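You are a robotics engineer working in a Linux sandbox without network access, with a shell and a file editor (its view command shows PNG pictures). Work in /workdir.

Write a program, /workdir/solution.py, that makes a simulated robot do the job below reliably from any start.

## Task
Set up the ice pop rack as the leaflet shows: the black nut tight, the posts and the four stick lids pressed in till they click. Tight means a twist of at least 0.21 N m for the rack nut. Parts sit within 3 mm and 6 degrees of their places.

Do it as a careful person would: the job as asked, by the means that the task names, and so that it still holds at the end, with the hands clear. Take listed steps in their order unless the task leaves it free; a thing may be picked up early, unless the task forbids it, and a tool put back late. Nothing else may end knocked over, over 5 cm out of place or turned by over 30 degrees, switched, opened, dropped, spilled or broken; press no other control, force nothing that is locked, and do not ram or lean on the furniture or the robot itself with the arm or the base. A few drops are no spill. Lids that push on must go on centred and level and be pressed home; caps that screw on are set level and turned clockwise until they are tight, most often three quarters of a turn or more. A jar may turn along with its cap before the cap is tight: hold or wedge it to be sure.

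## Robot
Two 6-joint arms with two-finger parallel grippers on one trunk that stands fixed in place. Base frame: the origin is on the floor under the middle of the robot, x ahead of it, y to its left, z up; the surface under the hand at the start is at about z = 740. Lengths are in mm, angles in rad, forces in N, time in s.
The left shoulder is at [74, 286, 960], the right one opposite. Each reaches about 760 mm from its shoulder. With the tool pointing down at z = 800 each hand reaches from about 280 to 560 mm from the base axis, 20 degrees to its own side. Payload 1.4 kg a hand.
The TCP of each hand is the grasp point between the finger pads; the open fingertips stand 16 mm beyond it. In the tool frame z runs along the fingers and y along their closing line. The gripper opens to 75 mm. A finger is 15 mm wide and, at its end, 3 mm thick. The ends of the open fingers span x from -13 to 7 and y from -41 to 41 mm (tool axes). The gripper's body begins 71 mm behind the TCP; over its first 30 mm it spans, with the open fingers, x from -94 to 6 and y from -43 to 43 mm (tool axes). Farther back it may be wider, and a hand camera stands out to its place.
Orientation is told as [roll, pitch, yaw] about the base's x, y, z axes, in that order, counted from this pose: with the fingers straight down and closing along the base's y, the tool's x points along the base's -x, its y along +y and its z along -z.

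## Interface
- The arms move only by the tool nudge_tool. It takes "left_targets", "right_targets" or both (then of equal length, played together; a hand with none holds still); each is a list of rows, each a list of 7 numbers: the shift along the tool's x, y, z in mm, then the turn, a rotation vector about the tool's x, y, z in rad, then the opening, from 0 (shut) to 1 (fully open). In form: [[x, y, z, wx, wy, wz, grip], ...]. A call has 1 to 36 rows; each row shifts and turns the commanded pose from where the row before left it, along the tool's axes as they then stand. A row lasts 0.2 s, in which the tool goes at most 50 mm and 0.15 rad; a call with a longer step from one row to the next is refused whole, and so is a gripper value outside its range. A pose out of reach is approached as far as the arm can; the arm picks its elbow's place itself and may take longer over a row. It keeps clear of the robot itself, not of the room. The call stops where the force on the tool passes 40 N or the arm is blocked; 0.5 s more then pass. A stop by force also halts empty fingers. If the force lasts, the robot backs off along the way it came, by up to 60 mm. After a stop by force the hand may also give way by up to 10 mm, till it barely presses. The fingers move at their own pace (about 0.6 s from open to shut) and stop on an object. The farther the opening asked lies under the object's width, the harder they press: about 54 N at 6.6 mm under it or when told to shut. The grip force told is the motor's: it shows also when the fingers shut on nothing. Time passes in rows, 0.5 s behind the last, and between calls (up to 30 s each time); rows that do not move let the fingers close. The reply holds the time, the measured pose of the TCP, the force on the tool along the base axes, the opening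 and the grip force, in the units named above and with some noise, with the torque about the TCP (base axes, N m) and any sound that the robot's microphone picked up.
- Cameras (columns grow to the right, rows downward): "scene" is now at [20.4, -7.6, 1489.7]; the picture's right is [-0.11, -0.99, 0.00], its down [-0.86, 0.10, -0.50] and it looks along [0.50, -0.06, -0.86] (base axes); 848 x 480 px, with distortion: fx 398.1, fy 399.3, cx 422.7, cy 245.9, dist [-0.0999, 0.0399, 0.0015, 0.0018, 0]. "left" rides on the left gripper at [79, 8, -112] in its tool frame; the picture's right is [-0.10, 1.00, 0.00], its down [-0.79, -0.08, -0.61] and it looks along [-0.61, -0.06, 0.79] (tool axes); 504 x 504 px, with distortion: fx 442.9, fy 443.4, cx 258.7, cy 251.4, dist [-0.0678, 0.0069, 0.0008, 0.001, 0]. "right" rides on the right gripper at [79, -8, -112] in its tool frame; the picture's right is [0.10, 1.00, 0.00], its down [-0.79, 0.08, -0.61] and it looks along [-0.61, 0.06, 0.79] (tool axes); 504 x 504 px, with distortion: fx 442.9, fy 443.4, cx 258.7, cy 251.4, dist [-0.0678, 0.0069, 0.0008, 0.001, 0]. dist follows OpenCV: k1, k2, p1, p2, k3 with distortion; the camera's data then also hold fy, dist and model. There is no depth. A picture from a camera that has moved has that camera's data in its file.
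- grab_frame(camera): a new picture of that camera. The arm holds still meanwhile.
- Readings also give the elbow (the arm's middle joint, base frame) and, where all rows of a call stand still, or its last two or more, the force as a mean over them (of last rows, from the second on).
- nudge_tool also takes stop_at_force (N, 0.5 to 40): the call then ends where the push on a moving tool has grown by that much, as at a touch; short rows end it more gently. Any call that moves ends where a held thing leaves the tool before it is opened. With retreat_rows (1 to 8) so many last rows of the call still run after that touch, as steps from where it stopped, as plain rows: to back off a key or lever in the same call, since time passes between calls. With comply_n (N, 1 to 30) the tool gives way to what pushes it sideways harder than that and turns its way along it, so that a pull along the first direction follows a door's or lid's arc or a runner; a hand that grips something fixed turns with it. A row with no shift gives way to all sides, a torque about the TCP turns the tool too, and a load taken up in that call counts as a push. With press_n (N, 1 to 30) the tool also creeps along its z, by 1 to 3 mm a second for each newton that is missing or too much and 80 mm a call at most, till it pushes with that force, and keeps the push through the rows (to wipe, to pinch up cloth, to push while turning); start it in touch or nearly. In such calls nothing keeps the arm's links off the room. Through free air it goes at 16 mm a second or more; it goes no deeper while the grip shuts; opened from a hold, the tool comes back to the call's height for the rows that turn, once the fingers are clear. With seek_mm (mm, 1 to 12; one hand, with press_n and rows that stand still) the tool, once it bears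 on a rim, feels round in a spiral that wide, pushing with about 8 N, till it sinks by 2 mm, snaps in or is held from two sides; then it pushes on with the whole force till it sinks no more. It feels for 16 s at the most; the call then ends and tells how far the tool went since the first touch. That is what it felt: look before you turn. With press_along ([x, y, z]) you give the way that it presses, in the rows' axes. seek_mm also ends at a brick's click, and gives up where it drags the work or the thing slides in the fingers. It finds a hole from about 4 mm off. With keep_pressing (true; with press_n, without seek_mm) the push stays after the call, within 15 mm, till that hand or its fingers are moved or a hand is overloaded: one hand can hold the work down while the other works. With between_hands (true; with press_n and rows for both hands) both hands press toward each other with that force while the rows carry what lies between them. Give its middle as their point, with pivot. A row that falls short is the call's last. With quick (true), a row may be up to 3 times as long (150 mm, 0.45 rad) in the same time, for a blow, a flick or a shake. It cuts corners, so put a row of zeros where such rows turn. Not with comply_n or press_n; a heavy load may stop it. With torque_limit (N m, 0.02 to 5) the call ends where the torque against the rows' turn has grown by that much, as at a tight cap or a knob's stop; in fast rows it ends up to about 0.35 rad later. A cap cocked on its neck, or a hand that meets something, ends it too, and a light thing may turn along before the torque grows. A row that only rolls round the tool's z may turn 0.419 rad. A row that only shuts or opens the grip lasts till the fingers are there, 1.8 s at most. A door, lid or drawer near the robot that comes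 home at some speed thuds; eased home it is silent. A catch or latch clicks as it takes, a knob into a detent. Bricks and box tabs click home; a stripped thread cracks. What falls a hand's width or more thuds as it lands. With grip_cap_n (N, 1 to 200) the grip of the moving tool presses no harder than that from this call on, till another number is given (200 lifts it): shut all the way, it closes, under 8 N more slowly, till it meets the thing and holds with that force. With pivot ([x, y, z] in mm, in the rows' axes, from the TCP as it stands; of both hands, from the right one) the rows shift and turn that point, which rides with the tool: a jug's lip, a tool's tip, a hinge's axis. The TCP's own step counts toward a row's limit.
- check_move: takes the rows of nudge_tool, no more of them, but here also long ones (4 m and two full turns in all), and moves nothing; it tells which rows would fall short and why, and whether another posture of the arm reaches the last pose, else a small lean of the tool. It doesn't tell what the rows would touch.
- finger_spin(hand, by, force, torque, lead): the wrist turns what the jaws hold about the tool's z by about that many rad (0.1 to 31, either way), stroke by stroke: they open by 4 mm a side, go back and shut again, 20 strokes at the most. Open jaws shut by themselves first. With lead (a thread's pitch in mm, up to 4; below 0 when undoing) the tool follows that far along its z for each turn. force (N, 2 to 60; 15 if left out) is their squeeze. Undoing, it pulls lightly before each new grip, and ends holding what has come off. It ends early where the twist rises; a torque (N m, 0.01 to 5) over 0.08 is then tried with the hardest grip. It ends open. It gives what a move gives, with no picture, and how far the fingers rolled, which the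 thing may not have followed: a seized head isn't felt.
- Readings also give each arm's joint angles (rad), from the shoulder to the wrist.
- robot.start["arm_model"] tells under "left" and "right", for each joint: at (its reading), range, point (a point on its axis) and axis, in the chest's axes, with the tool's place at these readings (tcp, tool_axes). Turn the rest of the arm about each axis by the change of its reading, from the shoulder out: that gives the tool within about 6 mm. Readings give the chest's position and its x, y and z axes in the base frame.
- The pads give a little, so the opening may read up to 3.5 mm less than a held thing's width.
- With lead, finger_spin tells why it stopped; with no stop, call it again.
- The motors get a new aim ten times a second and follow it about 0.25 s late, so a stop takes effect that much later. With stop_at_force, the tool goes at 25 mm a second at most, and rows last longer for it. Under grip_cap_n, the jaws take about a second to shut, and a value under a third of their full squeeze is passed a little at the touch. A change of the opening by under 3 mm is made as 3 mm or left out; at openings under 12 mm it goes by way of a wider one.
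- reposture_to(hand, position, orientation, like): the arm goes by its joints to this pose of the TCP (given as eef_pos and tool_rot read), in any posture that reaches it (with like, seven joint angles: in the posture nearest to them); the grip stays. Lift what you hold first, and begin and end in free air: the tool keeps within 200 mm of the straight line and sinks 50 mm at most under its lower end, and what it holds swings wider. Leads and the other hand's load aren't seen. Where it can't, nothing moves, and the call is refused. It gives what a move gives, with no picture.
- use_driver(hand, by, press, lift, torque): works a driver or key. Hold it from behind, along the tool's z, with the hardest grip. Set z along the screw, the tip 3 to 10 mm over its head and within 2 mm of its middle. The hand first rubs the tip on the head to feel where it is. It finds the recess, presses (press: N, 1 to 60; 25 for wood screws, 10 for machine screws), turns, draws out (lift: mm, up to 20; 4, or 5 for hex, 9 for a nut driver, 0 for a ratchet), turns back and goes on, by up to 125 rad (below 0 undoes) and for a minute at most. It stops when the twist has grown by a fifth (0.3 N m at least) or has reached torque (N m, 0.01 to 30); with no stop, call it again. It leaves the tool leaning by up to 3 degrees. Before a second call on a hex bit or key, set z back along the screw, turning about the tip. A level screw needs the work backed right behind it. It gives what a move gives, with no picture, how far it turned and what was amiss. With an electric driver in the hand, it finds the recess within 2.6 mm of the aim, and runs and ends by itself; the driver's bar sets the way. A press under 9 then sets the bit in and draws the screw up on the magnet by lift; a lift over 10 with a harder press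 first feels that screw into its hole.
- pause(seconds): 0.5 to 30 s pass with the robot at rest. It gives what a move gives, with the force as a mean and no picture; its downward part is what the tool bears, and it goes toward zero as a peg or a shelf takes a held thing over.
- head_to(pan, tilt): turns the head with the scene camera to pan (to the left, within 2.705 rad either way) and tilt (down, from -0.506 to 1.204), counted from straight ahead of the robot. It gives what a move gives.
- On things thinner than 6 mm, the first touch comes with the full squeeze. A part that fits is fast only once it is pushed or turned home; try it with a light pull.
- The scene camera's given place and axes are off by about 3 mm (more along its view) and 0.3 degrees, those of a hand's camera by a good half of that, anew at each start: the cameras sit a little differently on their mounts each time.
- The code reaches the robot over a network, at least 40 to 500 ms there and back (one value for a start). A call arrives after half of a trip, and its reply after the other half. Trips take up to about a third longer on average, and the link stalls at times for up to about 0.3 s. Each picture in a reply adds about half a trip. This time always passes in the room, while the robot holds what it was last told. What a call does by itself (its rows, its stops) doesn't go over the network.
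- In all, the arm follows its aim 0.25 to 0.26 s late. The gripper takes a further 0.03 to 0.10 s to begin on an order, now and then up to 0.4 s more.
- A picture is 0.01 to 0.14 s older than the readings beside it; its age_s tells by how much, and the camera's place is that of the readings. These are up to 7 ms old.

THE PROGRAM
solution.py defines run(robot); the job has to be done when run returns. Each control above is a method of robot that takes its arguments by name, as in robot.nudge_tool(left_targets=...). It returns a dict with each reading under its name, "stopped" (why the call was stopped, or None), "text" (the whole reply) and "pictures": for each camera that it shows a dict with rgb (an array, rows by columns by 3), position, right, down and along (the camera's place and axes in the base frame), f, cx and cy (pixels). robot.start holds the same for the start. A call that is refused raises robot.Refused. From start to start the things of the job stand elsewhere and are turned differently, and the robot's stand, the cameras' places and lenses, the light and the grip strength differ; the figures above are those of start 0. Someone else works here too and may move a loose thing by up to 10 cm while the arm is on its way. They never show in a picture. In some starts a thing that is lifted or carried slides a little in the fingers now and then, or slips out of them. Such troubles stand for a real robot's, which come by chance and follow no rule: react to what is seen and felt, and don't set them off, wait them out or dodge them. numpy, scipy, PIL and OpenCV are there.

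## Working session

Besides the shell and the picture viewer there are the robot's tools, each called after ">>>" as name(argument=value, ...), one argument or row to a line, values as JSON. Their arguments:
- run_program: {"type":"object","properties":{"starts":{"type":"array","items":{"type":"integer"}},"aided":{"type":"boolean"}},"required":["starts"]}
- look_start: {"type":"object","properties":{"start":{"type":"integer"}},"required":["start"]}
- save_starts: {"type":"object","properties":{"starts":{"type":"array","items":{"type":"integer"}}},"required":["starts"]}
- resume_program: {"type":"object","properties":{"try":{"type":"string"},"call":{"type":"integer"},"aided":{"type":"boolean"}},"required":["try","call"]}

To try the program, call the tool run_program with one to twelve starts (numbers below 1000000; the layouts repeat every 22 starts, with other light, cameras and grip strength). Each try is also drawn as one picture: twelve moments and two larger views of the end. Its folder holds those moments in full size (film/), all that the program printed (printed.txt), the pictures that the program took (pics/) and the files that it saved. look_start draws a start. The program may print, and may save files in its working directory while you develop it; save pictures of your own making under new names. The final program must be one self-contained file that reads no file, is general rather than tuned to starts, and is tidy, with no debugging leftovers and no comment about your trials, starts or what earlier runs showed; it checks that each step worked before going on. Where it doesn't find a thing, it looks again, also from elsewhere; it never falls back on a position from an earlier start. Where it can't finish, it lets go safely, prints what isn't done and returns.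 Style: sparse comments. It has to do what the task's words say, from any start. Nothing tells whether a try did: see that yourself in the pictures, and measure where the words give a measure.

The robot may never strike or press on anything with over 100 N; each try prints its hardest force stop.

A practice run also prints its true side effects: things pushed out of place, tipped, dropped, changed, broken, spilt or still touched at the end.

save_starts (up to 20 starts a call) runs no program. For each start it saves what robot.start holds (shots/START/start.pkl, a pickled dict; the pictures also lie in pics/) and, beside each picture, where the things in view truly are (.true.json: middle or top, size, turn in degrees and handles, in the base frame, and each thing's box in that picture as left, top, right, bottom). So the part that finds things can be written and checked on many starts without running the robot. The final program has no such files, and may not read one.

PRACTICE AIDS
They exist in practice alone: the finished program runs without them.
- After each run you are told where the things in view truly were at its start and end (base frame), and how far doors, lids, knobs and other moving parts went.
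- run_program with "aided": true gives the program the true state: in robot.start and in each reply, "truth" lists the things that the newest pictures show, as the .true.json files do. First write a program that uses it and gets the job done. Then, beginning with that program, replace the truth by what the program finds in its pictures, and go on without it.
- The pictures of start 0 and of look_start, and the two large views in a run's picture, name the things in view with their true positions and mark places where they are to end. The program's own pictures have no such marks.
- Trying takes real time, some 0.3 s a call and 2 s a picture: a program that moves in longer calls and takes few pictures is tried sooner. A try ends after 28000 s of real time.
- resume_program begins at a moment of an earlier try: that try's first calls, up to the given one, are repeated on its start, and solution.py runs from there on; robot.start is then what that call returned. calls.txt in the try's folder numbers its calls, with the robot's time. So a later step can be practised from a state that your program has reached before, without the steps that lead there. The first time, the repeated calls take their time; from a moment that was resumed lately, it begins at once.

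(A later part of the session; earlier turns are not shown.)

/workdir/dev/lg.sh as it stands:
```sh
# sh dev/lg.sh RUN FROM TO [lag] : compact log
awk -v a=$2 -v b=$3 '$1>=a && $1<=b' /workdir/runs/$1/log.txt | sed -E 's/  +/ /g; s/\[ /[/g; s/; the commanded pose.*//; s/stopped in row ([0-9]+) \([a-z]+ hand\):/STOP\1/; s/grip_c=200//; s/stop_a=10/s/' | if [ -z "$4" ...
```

```bash
cd /workdir; W=200 sh dev/lg.sh 020_start28 196 232; echo ...; awk '$1>=270 && $1<=345' runs/020_start28/log.txt | sed -E 's/lag \[[^]]*\] \[[^]]*\] //' | cut -c1-170
```

```text
196 434.8 - l 15 at [314.2 225.5 1006.6] F [-1.3 -0.4 -1.2] Tz 0.01 w 75.0 
197 434.8 look 0.3s base 0.69 d0.8; mold board 0.76 d1.0; flat mold 0.79 d1.4; flat mold 0.79 d1.5; round mold 0.67 d1.0;
197 434.8 identified nut[421.8 419.4 751. ] l0 [-0. 0. 100.]
197 434.8 J.pick nut[421.8 419.4 751. ] l0 left w29 pitch20 skew0 cost0.1
198 439.7 - l 11 at [400.4 410.4 820.2] F [-0.9 0.3 0. ] Tz 0.00 w 75.0 
199 439.7 look 0.4s flat mold 0.85 d1.6; round mold 0.74 d1.4; nut 0.78 d4.1;
200 442.1 - l 1 at [401.1 409.2 820. ] F [-0.3 0. 0.4] Tz -0.05 w 43.0  
201 444.2 - l 6 at [414.2 414.4 780.2] F [-1.1 -0.4 1.1] Tz -0.02 w 43.0 
202 445.3 - l 1 at [414.7 414.8 781.4] F [-0.3 -1.1 0.1] Tz 0.03 w 43.0 
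203 447.5 - l 6 at [419.6 417.8 763.1] F [-0.4 -0.3 1. ] Tz -0.01 w 43.0 s 
204 448.8 - l 1 at [421.4 418.4 763.4] F [-0.7 -1. 1. ] Tz -0.04 w 28.1  
205 450.5 - l 4 at [420.9 418.2 787.3] F [-1. -0.7 -0.9] Tz -0.01 w 28.1 held [422.5 418.9 763.9] 
206 450.5 look 0.9s round mold 0.68 d0.7; nut 0.71 d1.8;
206 450.5 J.put nut[422.3 419.4 773.3] l0 left w29 pitch20 skew0 cost0.1
207 456.7 - l 19 at [418.1 3.6 888.7] F [-2.9 1.4 -1.4] Tz -0.02 w 28.1 held [418.7 2.5 863.6] 
207 456.7 J.lower left base[418.2 1.4 840.1] l0
208 456.7 regained round lid [-1.9 -2.3 5.8] was 0.19
208 456.7 look 1.1s base 0.76 d0.7; lid board 0.67 d1.1; flat lid 0.70 d1.5; round lid 0.65 d2.1; nut 0.70 d0.4; round lid 0.80 d5.9;
209 460.1 - l 4 at [417.1 3.5 872.3] F [0.4 -1.3 0.6] Tz 0.00 w 28.1 held [417.7 2.3 847. ] 
210 461.2 - l 1 at [417.6 2.3 875.1] F [0.2 0. -1.4] Tz -0.02 w 28.1 held [418.2 1. 849.8] 
211 463.1 - l 5 at [416.9 1.9 868.4] F [-0.6 0.4 6.9] Tz -0.02 w 28.1 held [417.5 0.7 843.1] s 
212 464.3 - l 1 at [417. 1.9 868.4] F [-0.3 0.2 6.5] Tz 0.03 w 28.1 held [417.6 0.7 843.1] s 
213 465.8 - l 3 at [417.5 1.6 869.2] F [-1.8 1.2 0.1] Tz 0.03 w 28.1 held [418.2 0.4 843.9] 
214 467.5 - l 4 at [421.8 3. 869.2] F [-2.1 0.6 0.3] Tz 0.03 w 28.1 held [422.3 1.8 843.9] 
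215 469.4 - l 5 at [415.9 0.2 869.4] F [1.2 -0.1 1.6] Tz -0.02 w 28.1 held [417. -1.3 844.1] 
216 471.1 - l 4 at [417.5 1.4 870. ] F [-0.9 0.2 -0.2] Tz 0.00 w 28.1 held [418.3 0.1 844.7] 
217 471.1 look 0.8s base 0.76 d0.3; lid board 0.72 d1.0; flat lid 0.74 d1.2; round lid 0.65 d0.9; round lid 0.79 d0.9; nut 0.70 d0.2;
218 474.1 - l 3 at [417.7 2.6 874. ] F [0.5 -0.1 -1.1] Tz -0.04 w 28.1 held [418.3 1.2 848.5] 
219 475.4 - l 1 at [418.6 4.3 873.9] F [2.1 -0.6 0.5] Tz 0.01 w 28.1 held [419.2 2.9 848.4] 
220 476.5 - l 1 at [417.9 3.6 873.7] F [-1.9 2. -1.1] Tz 0.00 w 28.1 held [418.7 2.3 848.2] 
221 477.6 - l 1 at [419. 4.4 874. ] F [1.8 -0.7 0.2] Tz 0.01 w 28.1 held [419.8 2.9 848.5] 
222 479.3 - l 4 at [417.6 3.1 868.6] F [0.1 1.1 4.8] Tz -0.01 w 28.1 held [418.3 1.6 843.1] s 
223 480.5 - l 1 at [417.6 3.1 868.6] F [-0.4 0.2 4.3] Tz 0.00 w 28.1 held [418.3 1.6 843.1] s 
224 482.0 - l 3 at [417.2 2.5 869.5] F [-0.1 0.3 0.2] Tz 0.00 w 28.1 held [417.9 1. 844.1] 
225 483.7 - l 4 at [423.2 2.9 871.4] F [-0.5 0.7 0.2] Tz 0.00 w 28.1 held [423.9 1.4 846. ] 
226 485.7 - l 5 at [412.1 1.2 871.2] F [0.6 -0.3 0. ] Tz -0.03 w 28.1 held [412.7 -0.2 845.8] 
227 487.4 - l 4 at [416.4 1.6 872.6] F [-0.5 0.2 0. ] Tz -0.02 w 28.1 held [417.1 0.1 847.2] 
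228 488.5 - l 1 at [416.8 3.7 872.4] F [1.8 -0.7 -0.6] Tz 0.00 w 28.1 held [417.5 2.2 846.9] 
229 489.6 - l 1 at [415. 3.7 874.8] F [-1. 1.9 -0.1] Tz 0.01 w 28.1 held [415.7 2.2 849.3] 
230 491.5 - l 5 at [414.9 2.9 868.6] F [-2.2 1.1 3.6] Tz 0.01 w 28.1 held [415.5 1.6 843.1] s 
231 492.6 - l 1 at [414.9 2.9 868.7] F [-1.9 1.1 3.7] Tz -0.01 w 28.1 held [415.5 1.6 843.2] s 
232 494.1 - l 3 at [415.1 2.7 869.7] F [-0.2 -0.3 -0.3] Tz 0.02 w 28.1 held [415.7 1.4 844.2] 
...
270 573.1      - l 1 at [416.6  -0.5 863.5] F [ 0.9 -1.5 -0.1] Tz 0.01 w 46.0  
271 575.9      - l 1 at [417.   -0.7 864.4] F [-0.3  0.   0.6] Tz 0.01 w 28.5 grip_c=8  
272 581.2      - l 21 at [419.6   3.4 862.7] F [ 1.6 -1.3  1.9] Tz 0.01 w 28.6 torque=0.15  
273 582.5      - l 1 at [420.1   3.1 863. ] F [ 1.2 -0.7 -0.6] Tz 0.00 w 45.6 grip_c=200  
274 587.7      - l 21 at [416.5  -0.4 862.8] F [-2.1  0.9 -0.6] Tz -0.03 w 45.6  
275 589.2      - l 3 at [416.4  -0.2 862.7] F [ 0.1  0.5 -1. ] Tz -0.03 w 45.6  
276 592.0      - l 1 at [416.8  -0.1 862.7] F [-0.5  0.   0.9] Tz 0.01 w 29.2 grip_c=8  
277 597.2      - l 21 at [418.9   2.6 861.3] F [ 2.1 -0.4  0.4] Tz 0.00 w 29.5 torque=0.15  
278 598.5      - l 1 at [418.5   2.5 860.7] F [-0.3 -1.3  0.9] Tz 0.01 w 46.5 grip_c=200  
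279 603.7      - l 21 at [416.3  -0.8 862.3] F [-2.6  2.6  0.5] Tz 0.00 w 46.5  
280 605.2      - l 3 at [416.4  -0.8 862.1] F [-0.6  1.3 -1.1] Tz -0.02 w 46.5  
281 607.5      - l 1 at [416.4  -0.8 862.2] F [ 0.6 -0.2  1.2] Tz -0.01 w 28.6 grip_c=8  
282 613.0      - l 21 at [419.6   2.7 861.1] F [-1.   0.1  0.1] Tz -0.01 w 28.6 torque=0.15  
283 614.4      - l 1 at [419.1   2.4 860.8] F [-0.3  0.2 -0.4] Tz -0.01 w 45.8 grip_c=200  
284 619.6      - l 21 at [416.2  -1.4 861.7] F [-2.8  2.2  0.2] Tz -0.02 w 45.8  
285 621.1      - l 3 at [416.3  -0.8 860.3] F [ 2.  -2.1 -0.7] Tz 0.02 w 45.8  
286 623.9      - l 1 at [417.3  -0.6 861.5] F [-0.7  0.4 -0.1] Tz -0.01 w 29.5 grip_c=8  
287 629.1      - l 21 at [419.7   3.8 861. ] F [-1.3  0.7 -0.6] Tz 0.03 w 29.5 torque=0.15  
288 630.4      - l 1 at [418.3   3.8 860.2] F [-0.5  0.1 -0.9] Tz -0.01 w 45.4 grip_c=200  
289 635.6      - l 21 at [416.9  -1.2 862.3] F [ 1.2 -0.3  0.9] Tz 0.01 w 45.4  
290 637.2      - l 3 at [416.   -0.4 860.9] F [-0.8  0.7  0.1] Tz -0.01 w 45.4  
291 639.8      - l 1 at [416.7  -1.  861.7] F [ 1.3 -2.1  3.1] Tz -0.01 w 28.6 grip_c=8  
292 645.7      - l 21 at [420.4   3.4 860.2] F [-1.1  2.1  2. ] Tz 0.07 w 28.6 torque=0.15  
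293 647.0      - l 1 at [418.5   3.9 858. ] F [-0.5  0.  -0.3] Tz -0.03 w 45.6 grip_c=200  
294 652.2      - l 21 at [416.8  -0.3 860.1] F [-1.3  1.4 -0.5] Tz 0.00 w 45.6  
295 653.7      - l 3 at [415.6  -0.5 859.2] F [-1.7  0.7  0. ] Tz 0.03 w 45.6  
296 656.0      - l 1 at [416.1  -0.6 859.6] F [-0.9 -0.4 -0.1] Tz -0.02 w 29.5 grip_c=8  
297 661.2      - l 21 at [418.8   2.8 860. ] F [ 1.7 -0.8  0. ] Tz 0.00 w 29.5 torque=0.15  
298 662.5      - l 1 at [418.9   2.7 859.8] F [ 0.8 -0.4  0.1] Tz 0.02 w 45.4 grip_c=200  
299 667.6      - l 21 at [415.9  -0.6 861.2] F [-2.8  1.6 -0.5] Tz -0.06 w 45.4  
300 669.2      - l 3 at [416.7  -0.7 859.3] F [-2.3  2.2 -0.8] Tz 0.02 w 45.4  
301 672.0      - l 1 at [417.4  -0.7 859.5] F [-0.8  0.1  0.6] Tz -0.04 w 28.6 grip_c=8  
302 677.1      - l 21 at [419.5   3.1 858.4] F [-2.1  1.1 -0.2] Tz 0.03 w 28.6 torque=0.15  
303 678.5      - l 1 at [419.7   2.8 858.5] F [0.2 0.7 0.3] Tz 0.03 w 45.8 grip_c=200  
304 683.8      - l 21 at [416.5   0.1 859.1] F [-1.7  1.8  0. ] Tz 0.02 w 45.8  
305 685.2      - l 3 at [416.4  -0.8 857.7] F [ 1.2 -1.8 -0.1] Tz -0.02 w 45.8  
306 686.4      - l 1 at [417.3  -0.7 860.2] F [-0.7  0.9 -0.6] Tz -0.02 w 45.8  
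307 688.5      - l 1 at [417.1  -0.9 861.1] F [ 2.3 -0.5  1.8] Tz 0.00 w 29.4 grip_c=8  
308 693.7      - l 21 at [419.3   2.7 858.5] F [-0.8 -0.9 -0.3] Tz 0.04 w 29.4 torque=0.15  
309 695.0      - l 1 at [418.8   3.5 856.5] F [1.7 0.1 0.3] Tz 0.03 w 46.4 grip_c=200  
310 700.2      - l 21 at [415.6  -0.2 859.3] F [-2.2  1.7  0.3] Tz -0.06 w 46.4  
311 701.7      - l 3 at [416.5  -0.4 857.7] F [-1.1  1.  -0.1] Tz -0.05 w 46.4  
312 704.6      - l 1 at [417.    0.2 857.6] F [-0.8 -0.3  0. ] Tz -0.02 w 28.6 grip_c=8  
313 709.8      - l 21 at [420.3   2.9 856.8] F [-1.2  0.4  0.2] Tz -0.02 w 28.6 torque=0.15  
314 711.1      - l 1 at [419.5   2.5 856. ] F [ 1.1  0.3 -0.3] Tz -0.02 w 45.8 grip_c=200  
315 716.4      - l 21 at [416.8  -1.9 859.3] F [ 1.9 -0.4  0.3] Tz -0.03 w 45.8  
316 718.0      - l 3 at [416.7  -0.2 857.8] F [-1.7  1.3 -0.6] Tz -0.04 w 45.8  
317 720.9      - l 1 at [416.2  -0.2 856.8] F [-0.1 -0.4  0.2] Tz -0.01 w 29.5 grip_c=8  
318 726.0      - l 21 at [419.4   3.4 855.6] F [-2.   1.  -0.6] Tz 0.04 w 29.5 torque=0.15  
319 727.3      - l 1 at [419.8   3.6 856.4] F [-1.2  1.5 -0.7] Tz -0.01 w 45.4 grip_c=200  
320 732.4      - l 21 at [415.8   0.4 857. ] F [ 1.7 -2.1 -0.2] Tz -0.01 w 45.4  
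321 733.9      - l 3 at [416.9  -1.4 857.5] F [-1.   1.  -0.4] Tz 0.01 w 45.4  
322 736.2      - l 1 at [416.6  -1.3 857.5] F [1.2 0.1 0.4] Tz -0.02 w 28.6 grip_c=8  
323 742.2      - l 21 at [419.2   2.2 856.4] F [-3.   1.   0.8] Tz 0.05 w 28.6 torque=0.15  
324 743.5      - l 1 at [418.2   3.3 855.6] F [-0.1  0.1  0. ] Tz -0.02 w 45.6 grip_c=200  
325 748.8      - l 21 at [415.9   0.3 855.9] F [ 2.5 -1.7  0.4] Tz -0.02 w 45.6  
326 750.3      - l 3 at [416.8  -0.9 858. ] F [-2.   1.2 -0.2] Tz 0.03 w 45.6  
326 750.3      J.tighten left (86, 4, 4)
327 751.6        - l 1 at [417.   -0.8 857.6] F [0.4 0.  0.7] Tz 0.00 w 28.6 grip_c=200  
328 752.9        - l 2 at [416.2  -0.5 857. ] F [ 0.9 -1.4  6.2] Tz 0.03 w 28.6  
329 754.2        - l 2 at [417.2   0.7 857.1] F [ 0.8 -1.5  5.4] Tz 0.02 w 28.6  
330 755.6        - l 2 at [416.8   0.9 857.1] F [ 0.8 -1.   5.4] Tz 0.04 w 28.6  
331 756.9        - l 2 at [416.6   0.7 857.3] F [ 0.4 -1.1  5.4] Tz 0.02 w 28.6  
332 758.3        - l 2 at [416.8  -0.3 857. ] F [ 1.2 -0.9  5.8] Tz 0.03 w 28.6  
333 759.6        - l 2 at [416.8  -0.1 856.9] F [-1.6  1.   2.1] Tz 0.03 w 28.6  
334 760.9      - l 1 at [415.8   0.7 855.4] F [0.1 0.8 0.3] Tz 0.02 w 45.8 grip_c=200  
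335 762.8      - l 5 at [416.1  -0.5 856.8] F [-2.5  0.9 -1.4] Tz -0.01 w 45.8  
336 765.0      - l 1 at [417.1   0.2 855.4] F [ 1.2 -1.3  0.9] Tz 0.00 w 29.4 grip_c=8  
337 770.2      - l 21 at [419.4   3.4 854.6] F [ 0.4  0.6 -0.3] Tz -0.03 w 29.4 torque=0.15  
338 771.5      - l 1 at [418.    4.  852.9] F [1.1 0.2 0. ] Tz 0.01 w 46.4 grip_c=200  
339 776.8      - l 21 at [415.5   0.  855.3] F [-1.3  0.5 -1. ] Tz 0.02 w 46.4  
340 778.3      - l 3 at [417.   -2.1 858. ] F [-1.4  1.1 -0.7] Tz -0.02 w 46.4  
341 779.4      - l 1 at [417.    0.3 856.6] F [ 1.2 -2.   0.1] Tz -0.01 w 46.4  
341 779.4      J.tighten left (86, 4, 4)
342 781.2        - l 1 at [416.3  -0.3 855.7] F [-0.4  0.  -0.3] Tz -0.03 w 28.5 grip_c=200  
343 782.5        - l 2 at [416.   -0.4 855.8] F [ 0.9 -1.8  3. ] Tz 0.05 w 28.5  
344 783.9        - l 2 at [415.4  -0.2 855.7] F [ 1.  -1.7  4.9] Tz 0.00 w 28.5  
345 785.2        - l 2 at [415.   -0.3 856.1] F [ 2.2 -2.1  3.3] Tz -0.01 w 28.5  
```

```bash
cd /workdir; ls; wc -l src/*; cat src/h_job.py
```

```text
dev
log.txt
pics
runs
shots
solution.py
src
start0
   178 src/a_geometry.py
   255 src/b_shapes.py
   229 src/c_arm.py
   110 src/d_space.py
   320 src/e_view.py
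   523 src/f_world.py
   241 src/g_plan.py
   483 src/h_job.py
  2339 total
# ---------------------------------------------------------------- the job

BOARDS = ("base", "mold board", "lid board", "plate")
WHOLE_TABLE = np.transpose(lattice(np.arange(200.0, 760, 40), np.arange(-660.0, 640, 40), [TABLE + 10]))
TOUCH, HARDEST = 10, 35
NUT_LEAD, NUT_TWIST, NUT_STEP = 1.25, 0.42, 0.035


def vantages(arm, space, rng):
    """Random free postures in which the camera looks down, and the camera's poses."""
    q = rng.uniform([-0.9, -0.5, 0.6, -0.6, 0.5, -1.9], [1.1, 1.1, 2.5, 1.45, 2.64, 1.9], (5000, 6))
    eyes = arm.frames(q)[:, 6] @ arm.eye()
    keep = (eyes[:, Z, :3] @ [0, -0.15, 1] < -0.65) & (eyes[:, Z, 3] > 900)
    keep[keep] = space.gap(arm.balls(q[keep], hand_balls(OPEN)), 25) > 25
    return q[keep], eyes[keep]


def sight(arm, eyes, points, space):
    """How well each camera pose shows each point, from 0 to 1."""
    local = apply(inv(eyes), points)
    seen = lookup(clear_pixels(arm, OPEN, 22), project(arm.lens, local))
    e, p = np.nonzero(seen)
    seen[e, p] = space.in_sight(points[p], eyes[e, :3, 3])
    distance = norm(local, axis=-1)
    steepness = (eyes[:, None, Z, 3] - points[:, Z]) / distance
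    return seen * np.minimum(330 / distance, 1) * np.clip(2.5 * steepness - 1, 0, 1)


def pecks(kind):
    """Small offsets at which a part feels for an opening."""
    k = np.arange(10)
    radius, turn = 1.2 * np.sqrt(k), rad(0.45 if kind == "plate" else 1.5) * ((k + 1) // 2) * (-1) ** k
    return shift(radius * np.cos(2.4 * k), radius * np.sin(2.4 * k)) @ spin(Z, turn * (not is_round(kind)))


class Job:
    def __init__(self, robot):
        self.world = World(robot)
        self.taboo, self.searches = [], {}

    # ------------------------------------------------------------ moving

    def drive(self, arm, q):
        if not arm.held:
            arm.opening = OPEN
        space, rng = self.world.space(), self.world.rng
        route = arm.held and space.route(arm, q, arm.hand(0.13), rng) or space.route(arm, q, arm.hand(), rng)
        if route is None:
            raise Setback(f"the {arm.name} arm finds no free way")
        if not arm.travel(route):
            raise Setback(f"the {arm.name} arm was stopped: {arm.stopped}")

    def park(self, but=None):
        for arm in self.world.arms:
            if arm is not but and norm(arm.q - PARKED) > 0.3:
                self.drive(arm, PARKED)

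    def go(self, arm, q):
        self.park(arm)
        self.drive(arm, q)

    def withdraw(self, arm):
        """Backs the hand out along its fingers, or lifts what it holds."""
        tool = arm.tool()
        goals = (shift(z=np.arange(90.0, 0, -10)) @ tool if arm.held else tool @ shift(z=np.arange(-APPROACH, 0, 10)))
        for goal in goals[slack(arm.rough_joints(goals)) > 0.04][:1]:
            arm.slide(goal, 15)

    # ------------------------------------------------------------ finding

    def scan(self, points, count):
        """Takes the pictures that show the points best."""
        world = self.world
        points = points[np.hypot(points[:, X] - 60, np.abs(points[:, Y]) - 300) < 690]
        free = world.space(least=TABLE + 115)
        scene = world.space() if world.things else Space(robot_heights())
        pools = [vantages(arm, free, world.rng) for arm in world.arms]
        shown = [sight(arm, eyes, points, scene) for arm, (_, eyes) in zip(world.arms, pools)]
        middle = (np.abs(points[:, X] - 440) < 130) & (np.abs(points[:, Y] + 50) < 230)
        need, chosen, views = np.ones(len(points)), ([], []), []
        for k in range(count):
            gains = [s @ need for s in shown]
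            if k < 2 and not world.things:
                gains = [s @ (need * middle) * (k == a) for a, s in enumerate(shown)]
            a = np.argmax([gain.max() for gain in gains])
            chosen[a].append(pools[a][0][gains[a].argmax()])
            need *= 1 - np.minimum(1.2 * shown[a][gains[a].argmax()], 0.85)
        for arm, postures in zip(world.arms, chosen):
            while postures:
                self.go(arm, postures.pop(0))
                views.append(world.look(arm))
                postures.sort(key=lambda q: norm(q - arm.q))
        return views

    def survey(self):
        """Looks all over the table and finds the loose parts afresh."""
        world, views = self.world, []
        for count in (12, 8, 8):
            views += self.scan(WHOLE_TABLE, count)
            world.find("base", views)
            if world.things:
                break
        else:
            raise Setback("the base was not found")
        for kind in BOARDS[1:]:
            world.find(kind, views)
        world.digest(views, [thing for thing in world.things if thing.kind in BOARDS])
        world.things = [thing for thing in world.things if thing.kind not in TINTS]
        for kind in TINTS:
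            world.find(kind, views)
        world.map_scenery(views)

    def search(self, kind, rounds):
        """Looks for missing things of a kind, first near where one was lost and then all over the table."""
        world = self.world
        while world.short_of(kind) and self.searches.get(kind, 0) < rounds:
            done = self.searches[kind] = self.searches.get(kind, 0) + 1
            points, count = WHOLE_TABLE, 10
            if kind in world.lost and done < 3:
                points, count = points[norm((points - world.lost[kind])[:, :2], axis=1) < 140 * done], 2 * done
            world.find(kind, self.scan(points, count))
        if not world.short_of(kind):
            self.searches[kind] = 0

    # ------------------------------------------------------------ handling

    def inspect(self, arm):
        """Looks at the part in the hand and at what lies around."""
        if not arm.holding():
            raise Setback(f"the {arm.held.kind} has slipped")
        self.world.look(arm)

    def pick(self, plan):
        world, arm, thing, planned = self.world, plan.arm, plan.thing, plan.tool()
        self.taboo.append((arm, planned))
        self.go(arm, arm.joints(planned @ shift(z=-APPROACH)))
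        world.confirm(world.look(arm), thing)
        distance, angle = apart(planned, plan.tool())
        if thing not in world.things:
            raise Setback(f"the {thing.kind} is not where it was")
        if distance > 8 or angle > rad(10):
            self.taboo.pop()
            raise Setback(f"the {thing.kind} lies otherwise than expected")
        tool, space, width = plan.tool(), world.space([thing]), plan.width + 12 * (plan.skew > 0)
        gaps = [space.gap(arm.balls(arm.rough_joints(tool), hand_balls(width + play)), 0) for play in (7, 18)]
        if gaps[0] < -2:
            raise Setback(f"something stands too close to the {thing.kind}")
        opening = max(width + (14 if gaps[1] > min(gaps[0] - 1, 2) else 7), 12)
        arm.grip(opening)
        arm.reach(tool @ shift(z=-APPROACH), 10, 3.5)
        arm.reach(tool @ shift(z=-20), 10, 1.8)
        if arm.slide(tool, 5, stop_at_force=TOUCH) and apart(arm.tool(), tool)[0] > 3:
            arm.settle()
            arm.slide(tool, 2, stop_at_force=TOUCH)
        if apart(arm.tool(), tool)[0] > 4:
            raise Setback(f"the fingers do not get round the {thing.kind}")
        arm.grip(0)
        if arm.shut() or not -5 < arm.width - plan.width < 3:
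            arm.grip(opening)
            world.lose(thing)
            raise Setback(f"the fingers missed the {thing.kind}")
        self.taboo.pop()
        lift = HOVER if plan.berths[0].holds(thing) else plan.lift()
        world.attach(arm, thing, plan.grasp)
        arm.slide(shift(z=lift) @ arm.tool(), 12)
        self.inspect(arm)

    def put(self, plan):
        """Takes the held part to its next berth; True if that has seated it."""
        arm, thing = plan.arm, plan.thing
        berth, final = plan.berth_for()
        self.taboo.append((arm, berth.pose @ inv(thing.pose)))
        if not berth.holds(thing):
            if plan.berths[0].holds(thing):
                self.withdraw(arm)
            goals = shift(z=berth.hover + np.arange(40.0 * (thing.kind == "plate"), -1, -10)) @ berth.pose @ inv(thing.pose)
            self.go(arm, arm.joints(goals[np.argmax(np.minimum(slack(arm.rough_joints(goals)), 0.08))]))
        arm.heard = ""
        self.lower(arm, berth)
        if final and thing.kind in CLICKING:
            self.press(arm)
        self.taboo.pop()
        arm.relax()
        arm.grip(max(plan.width + 8, 12))
        sunk = SEATS[thing.kind].drop * (berth.host is self.world.rack) * (thing.kind != "nut")
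        self.world.detach(arm, shift(z=-sunk) @ berth.pose, berth.host)
        self.withdraw(arm)
        return final or berth.host is self.world.rack and arm.clicked()

    def lower(self, arm, berth):
        """Feeds the held part into a berth, opening by opening."""
        thing = arm.held
        on_stud = thing.kind == "nut" and berth.host is not None

        def over(height):
            return shift(z=height) @ berth.pose @ peck @ inv(thing.pose)

        def height():
            return thing.middle()[Z] - apply(berth.pose, thing.shape.middle)[Z]

        for gate in berth.gates:
            peck, last = np.eye(4), gate == berth.gates[-1]
            if height() > gate + HOVER + 15:
                arm.slide(over(gate + HOVER), 5, stop_at_force=TOUCH)
            for _ in range(3 * (height() > gate + 5)):
                self.inspect(arm)
                hover = over(max(height(), gate + HOVER))
                distance, angle = apart(arm.tool(), hover)
                if distance < 6 and angle < rad(3):
                    break
                arm.reach(hover, 12, 2)
            level = gate + 3
            for k, peck in enumerate(pecks(thing.kind)[:None if berth.host else 1]):
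                if k in (1, 5):
                    self.inspect(arm)
                arm.near(over(level), 8, 1.2)
                arm.slide(over(max(gate - 7, -2)), 4, stop_at_force=TOUCH)
                if last and gate > 5 and 1 < height() < gate - 2.5:
                    arm.slide(over(-1), 5, stop_at_force=TOUCH)
                if not arm.holding():
                    raise Setback(f"the {thing.kind} has slipped")
                through, level = height() < (berth.stall if last else gate - 2.5), max(gate, height()) + 3
                if arm.clicked() or through and not on_stud:
                    break
                arm.relax()
                if through and max(height(), 0) / 2 + arm.wiggle() < 8:
                    break
            else:
                raise Setback(f"the {thing.kind} does not go in")
            if berth.host:
                self.world.loosen(berth.host, BUMPED)

    def press(self, arm):
        """Pushes straight down, harder and harder, until it clicks."""
        start = arm.tool()
        for _ in range(12):
            if arm.clicked() or arm.force[Z] > HARDEST - 3 or apart(start, arm.tool())[0] > 14:
                break
            more = np.r_[0.5 * arm.force[:2], -min(7, HARDEST - arm.force[Z])]
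            aim = solve(arm.side, arm.command) + arm.yielding(arm.q, more)
            if not arm.play(paced(straight(arm.command, chain(arm.side, aim)[6]), 6)):
                break
        arm.relax()
        if not arm.clicked():
            raise Setback(f"the {arm.held.kind} does not click")

    def set_down(self, arm):
        """Lays whatever the hand holds on a free place of the table, and the plate on its rest if it can."""
        thing, space = arm.held, self.world.space()
        turns, pitches = lattice(np.arange(12) * np.pi / 6, rad(np.arange(-80, 41, 10)))
        tools = spin(Z, turns) @ spin(Y, pitches) @ DOWN
        middles, balls = apply(tools @ thing.pose, thing.shape.middle), carry(tools, arm.hand())
        rises = 2 - (balls[..., Z] - balls[..., 3]).min(-1)
        tools = shift(-middles[:, X], -middles[:, Y], rises) @ tools
        spots = free_spots(self.world, space, min(thing.shape.radius + 10, 65))
        spots = spots[np.argsort(norm(spots - thing.middle(), axis=1) + 150 * self.world.brink(spots))[:40]]
        tools = (shift(*spots.T)[:, None] @ tools).reshape(-1, 4, 4)
        tools = tools[space.gap(carry(tools @ thing.pose, thing.shape.balls), 12) > 0]
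        if thing.kind == "plate":
            rest = self.world.all("plate rest")[0]
            tools = np.r_[rest.pose @ shift(z=REST + 1) @ symmetries("plate") @ inv(thing.pose), tools]
        middles = apply(tools @ thing.pose, thing.shape.middle)
        costs = rate(arm, space, tools, arm.width, 40, reserve=0) + middles[:, Z] / 5 + self.world.brink(middles)
        costs[:2] -= 10 * (thing.kind == "plate")
        if np.isfinite(costs.min(initial=np.inf)):
            self.go(arm, arm.joints(shift(z=40) @ tools[costs.argmin()]))
        way_down = np.clip(space.gap(arm.balls(arm.q, arm.hand()), 0), 0, 200)
        arm.slide(shift(z=-way_down) @ arm.tool(), 5, stop_at_force=TOUCH)
        self.let_go(arm)

    def let_go(self, arm):
        self.world.lose(arm.held)
        arm.grip(arm.width + 14)

    def recover(self):
        """Brings the hands back into free air, empty."""
        for arm in self.world.arms:
            if arm.held and arm.shut():
                self.let_go(arm)
            if arm.held:
                self.withdraw(arm)
                self.set_down(arm)
            if self.world.space().gap(arm.balls(arm.q, hand_balls(OPEN)), 3) < 25:
                self.withdraw(arm)

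    def hop(self, plan):
        self.pick(plan)
        try:
            return self.put(plan)
        except Setback:
            if not plan.arm.holding():
                raise
            self.withdraw(plan.arm)
            self.inspect(plan.arm)
            return self.put(plan)

    # ------------------------------------------------------------ the nut

    def longest_stroke(self, nut):
        """The arm that can turn the nut farthest in one go, and its tool's poses over the nut."""
        space, turns, strokes = self.world.space([nut]), -np.arange(0, 4 * np.pi, NUT_STEP), []
        for arm in self.world.arms:
            for pitch in rad([0, -15, -25, -35, -45, -55]):
                poses = pinch(turns, 15, pitch, 7)
                free = rate(arm, space, self.world.rack.pose @ shift(z=96) @ poses, 29, 0, 17) < 0.9
                edges = np.flatnonzero(np.diff(np.r_[0, free, 0]))
                strokes += [(min(NUT_STEP * (b - a), 3) + 1.5 * pitch, arm, poses[a:b]) for a, b in edges.reshape(-1, 2)]
        if not strokes:
            raise Setback("the nut is out of reach")
        return max(strokes, key=lambda stroke: stroke[0])[1:]

    def screw(self, nut):
        """Turns the nut down the stud stroke by stroke in a light grip, and makes it tight."""
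        world, (arm, poses), seat = self.world, self.longest_stroke(nut), SEATS["nut"].z

        def tools(lower=0.0):
            return world.rack.pose @ shift(z=height - lower) @ poses

        def go_back():
            """Lets go and returns to the start of the stroke; tells how far it had come."""
            k = apart(arm.tool(), tools())[1].argmin()
            arm.grip(46)
            arm.follow(tools()[max(k - 2, 0)::-4])
            arm.reach(tools()[0], 12, 2)
            return k * NUT_STEP

        height, tight = nut.pose[Z, 3] - world.rack.pose[Z, 3], False
        self.go(arm, arm.joints(tools()[0] @ shift(z=-APPROACH)))
        world.confirm(world.look(arm), nut)
        if nut not in world.things or not seat_berth(world.rack, "nut", 0).holds(nut):
            raise Setback("the nut is not on the stud")
        arm.grip(46)
        arm.reach(tools()[0], 12, 2)
        for _ in range(int(60 / (NUT_STEP * len(poses))) + 6):
            arm.grip(0, 8)
            if not 24 < arm.width < 33:
                arm.grip(46)
                raise Setback("the fingers missed the nut")
            free = arm.follow(tools(1.5)[3::4], torque_limit=0.15)
            height = max(height - NUT_LEAD * go_back() / (2 * np.pi), seat)
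            if height == seat or not free:
                tight = self.tighten(arm, tools(1.5))
                if tight:
                    break
                go_back()
        arm.grip(46)
        self.withdraw(arm)
        world.reset(nut, world.rack.pose @ shift(z=height), ROUGHLY, world.rack)
        if not tight:
            raise Setback("the nut does not get tight")
        return arm

    def tighten(self, arm, tools):
        """Turns the nut in short steps in a firm grip, and reads the twist after each; True once it is tight."""
        arm.grip(0)
        twists = [0.0]
        for k in range(3, len(tools), 3):
            if not arm.follow(tools[[k - 1, k]]):
                break
            twists.append(arm.torque[Z])
            if min(twists[-2:]) > NUT_TWIST or len(twists) > 6 and np.mean(twists[-4:]) < 0.09:
                break
        return min(twists[-2:]) > NUT_TWIST

    # ------------------------------------------------------------ the leaflet's steps

    def plan(self, thing, x, aside=False):
        rack, kind = self.world.rack, thing.kind
        spare = [seat_berth(rack, kind, at, 2 if at == x else 3) for at in self.world.open_seats(kind) if kind in CLICKING]
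        spare = [berth for berth in spare if not self.world.in_the_way(thing.shape, berth.pose, thing)]
        return Plan(self.world, thing, self.taboo).solve(seat_berth(rack, kind, x), spare, aside)

    def put_aside(self, things):
        """Moves the first of the parts that can be moved to a free place; True if there was one."""
        for thing in things:
            plan = self.plan(thing, SEATS[thing.kind].xs[0], True)
            if np.isfinite(plan.cost):
                self.hop(plan)
                return True
        return False

    def cramped(self):
        """The parts that can be fetched well now, but not once the rack is full."""
        near = [thing for thing in self.world.things if thing.kind in TINTS and thing.kind != "post"
                and norm(thing.middle() - self.world.rack.middle()) < 330]
        return [thing for thing in near if Plan(self.world, thing, [], True).picks.min()
                > max(6, Plan(self.world, thing, []).picks.min() + 3)]

    def make_room(self):
        world = self.world
        for _ in range(6):
            if not self.put_aside(world.in_the_way(SHAPES["base"], world.rack.pose, None) or self.cramped()):
                break

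    def choose(self, kind):
        """The next part and seat: a part that is in a seat already, else the best part for the worst seat."""
        things, seats = self.world.all(kind), self.world.open_seats(kind)
        for x in seats:
            for thing in things:
                if seat_berth(self.world.rack, kind, x).holds(thing):
                    return thing, x
        if len(things) == len(seats) == 1:
            return things[0], seats[0]
        best = {x: min((self.plan(thing, x).cost, k) for k, thing in enumerate(things)) for x in seats}
        x = max(seats, key=best.get)
        return things[best[x][1]], x

    def fetch(self, thing, x):
        """Takes a part to its seat, by as many hops as it needs."""
        world, goal = self.world, seat_berth(self.world.rack, thing.kind, x)
        for _ in range(8):
            if thing not in world.things:
                break
            blockers = world.in_the_way(thing.shape, goal.pose, thing)
            if thing.kind == "plate":
                blockers += world.in_the_way(thing.shape, thing.pose, thing)
            if self.put_aside(blockers):
                continue
            plan = self.plan(thing, x)
            if np.isfinite(plan.cost):
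                if self.hop(plan):
                    return plan.arm
            elif not self.put_aside(world.neighbours(thing)):
                break
        raise Setback(f"the {thing.kind} cannot be brought to its place")

    def install(self, kind):
        world = self.world
        for other in (*BOARDS[1:], *TINTS):
            self.search(other, 5 if other == kind else 2)
        if not world.all(kind):
            raise Setback(f"a {kind} was not found")
        thing, x = self.choose(kind)
        if kind in CLICKING:
            self.fetch(thing, x)
            x = min(world.open_seats(kind), key=lambda at: apart(world.seat(kind, at), thing.pose)[0])
        elif kind == "nut":
            if not seat_berth(world.rack, kind, x).holds(thing):
                self.fetch(thing, x)
            self.check(self.screw(thing), thing, x)
        elif not world.sits(thing, x):
            self.check(self.fetch(thing, x), thing, x)
        world.join(thing, x)

    def check(self, arm, thing, x):
        """Makes sure by sight that a part sits in its seat."""
        world = self.world
        if not (thing in world.look(arm).used and world.sits(thing, x)) and thing in world.things:
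            self.scan(apply(thing.pose, thing.shape.balls[:, :3]), 2)
        if thing not in world.things or not world.sits(thing, x):
            raise Setback(f"the {thing.kind} does not sit right")

    def persist(self, step, *args):
        """Tries a step again after each setback, and now and then looks at everything afresh."""
        for attempt in range(1, 13):
            try:
                self.recover()
                if attempt % 4 == 0 and step == self.install:
                    self.survey()
                return step(*args)
            except Setback as setback:
                reason = setback
        raise reason

    def work(self):
        self.persist(self.survey)
        self.persist(self.make_room)
        for kind, seat in SEATS.items():
            for _ in seat.xs:
                self.persist(self.install, kind)


def run(robot):
    job = Job(robot)
    try:
        job.work()
    except Setback as reason:
        undone = [kind for kind in SEATS for _ in job.world.open_seats(kind)]
        print(f"Not done: {', '.join(undone)} ({reason}).")
    try:
        job.persist(job.park)
    except Setback as reason:
        print(f"The arms are not parked ({reason}).")
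```

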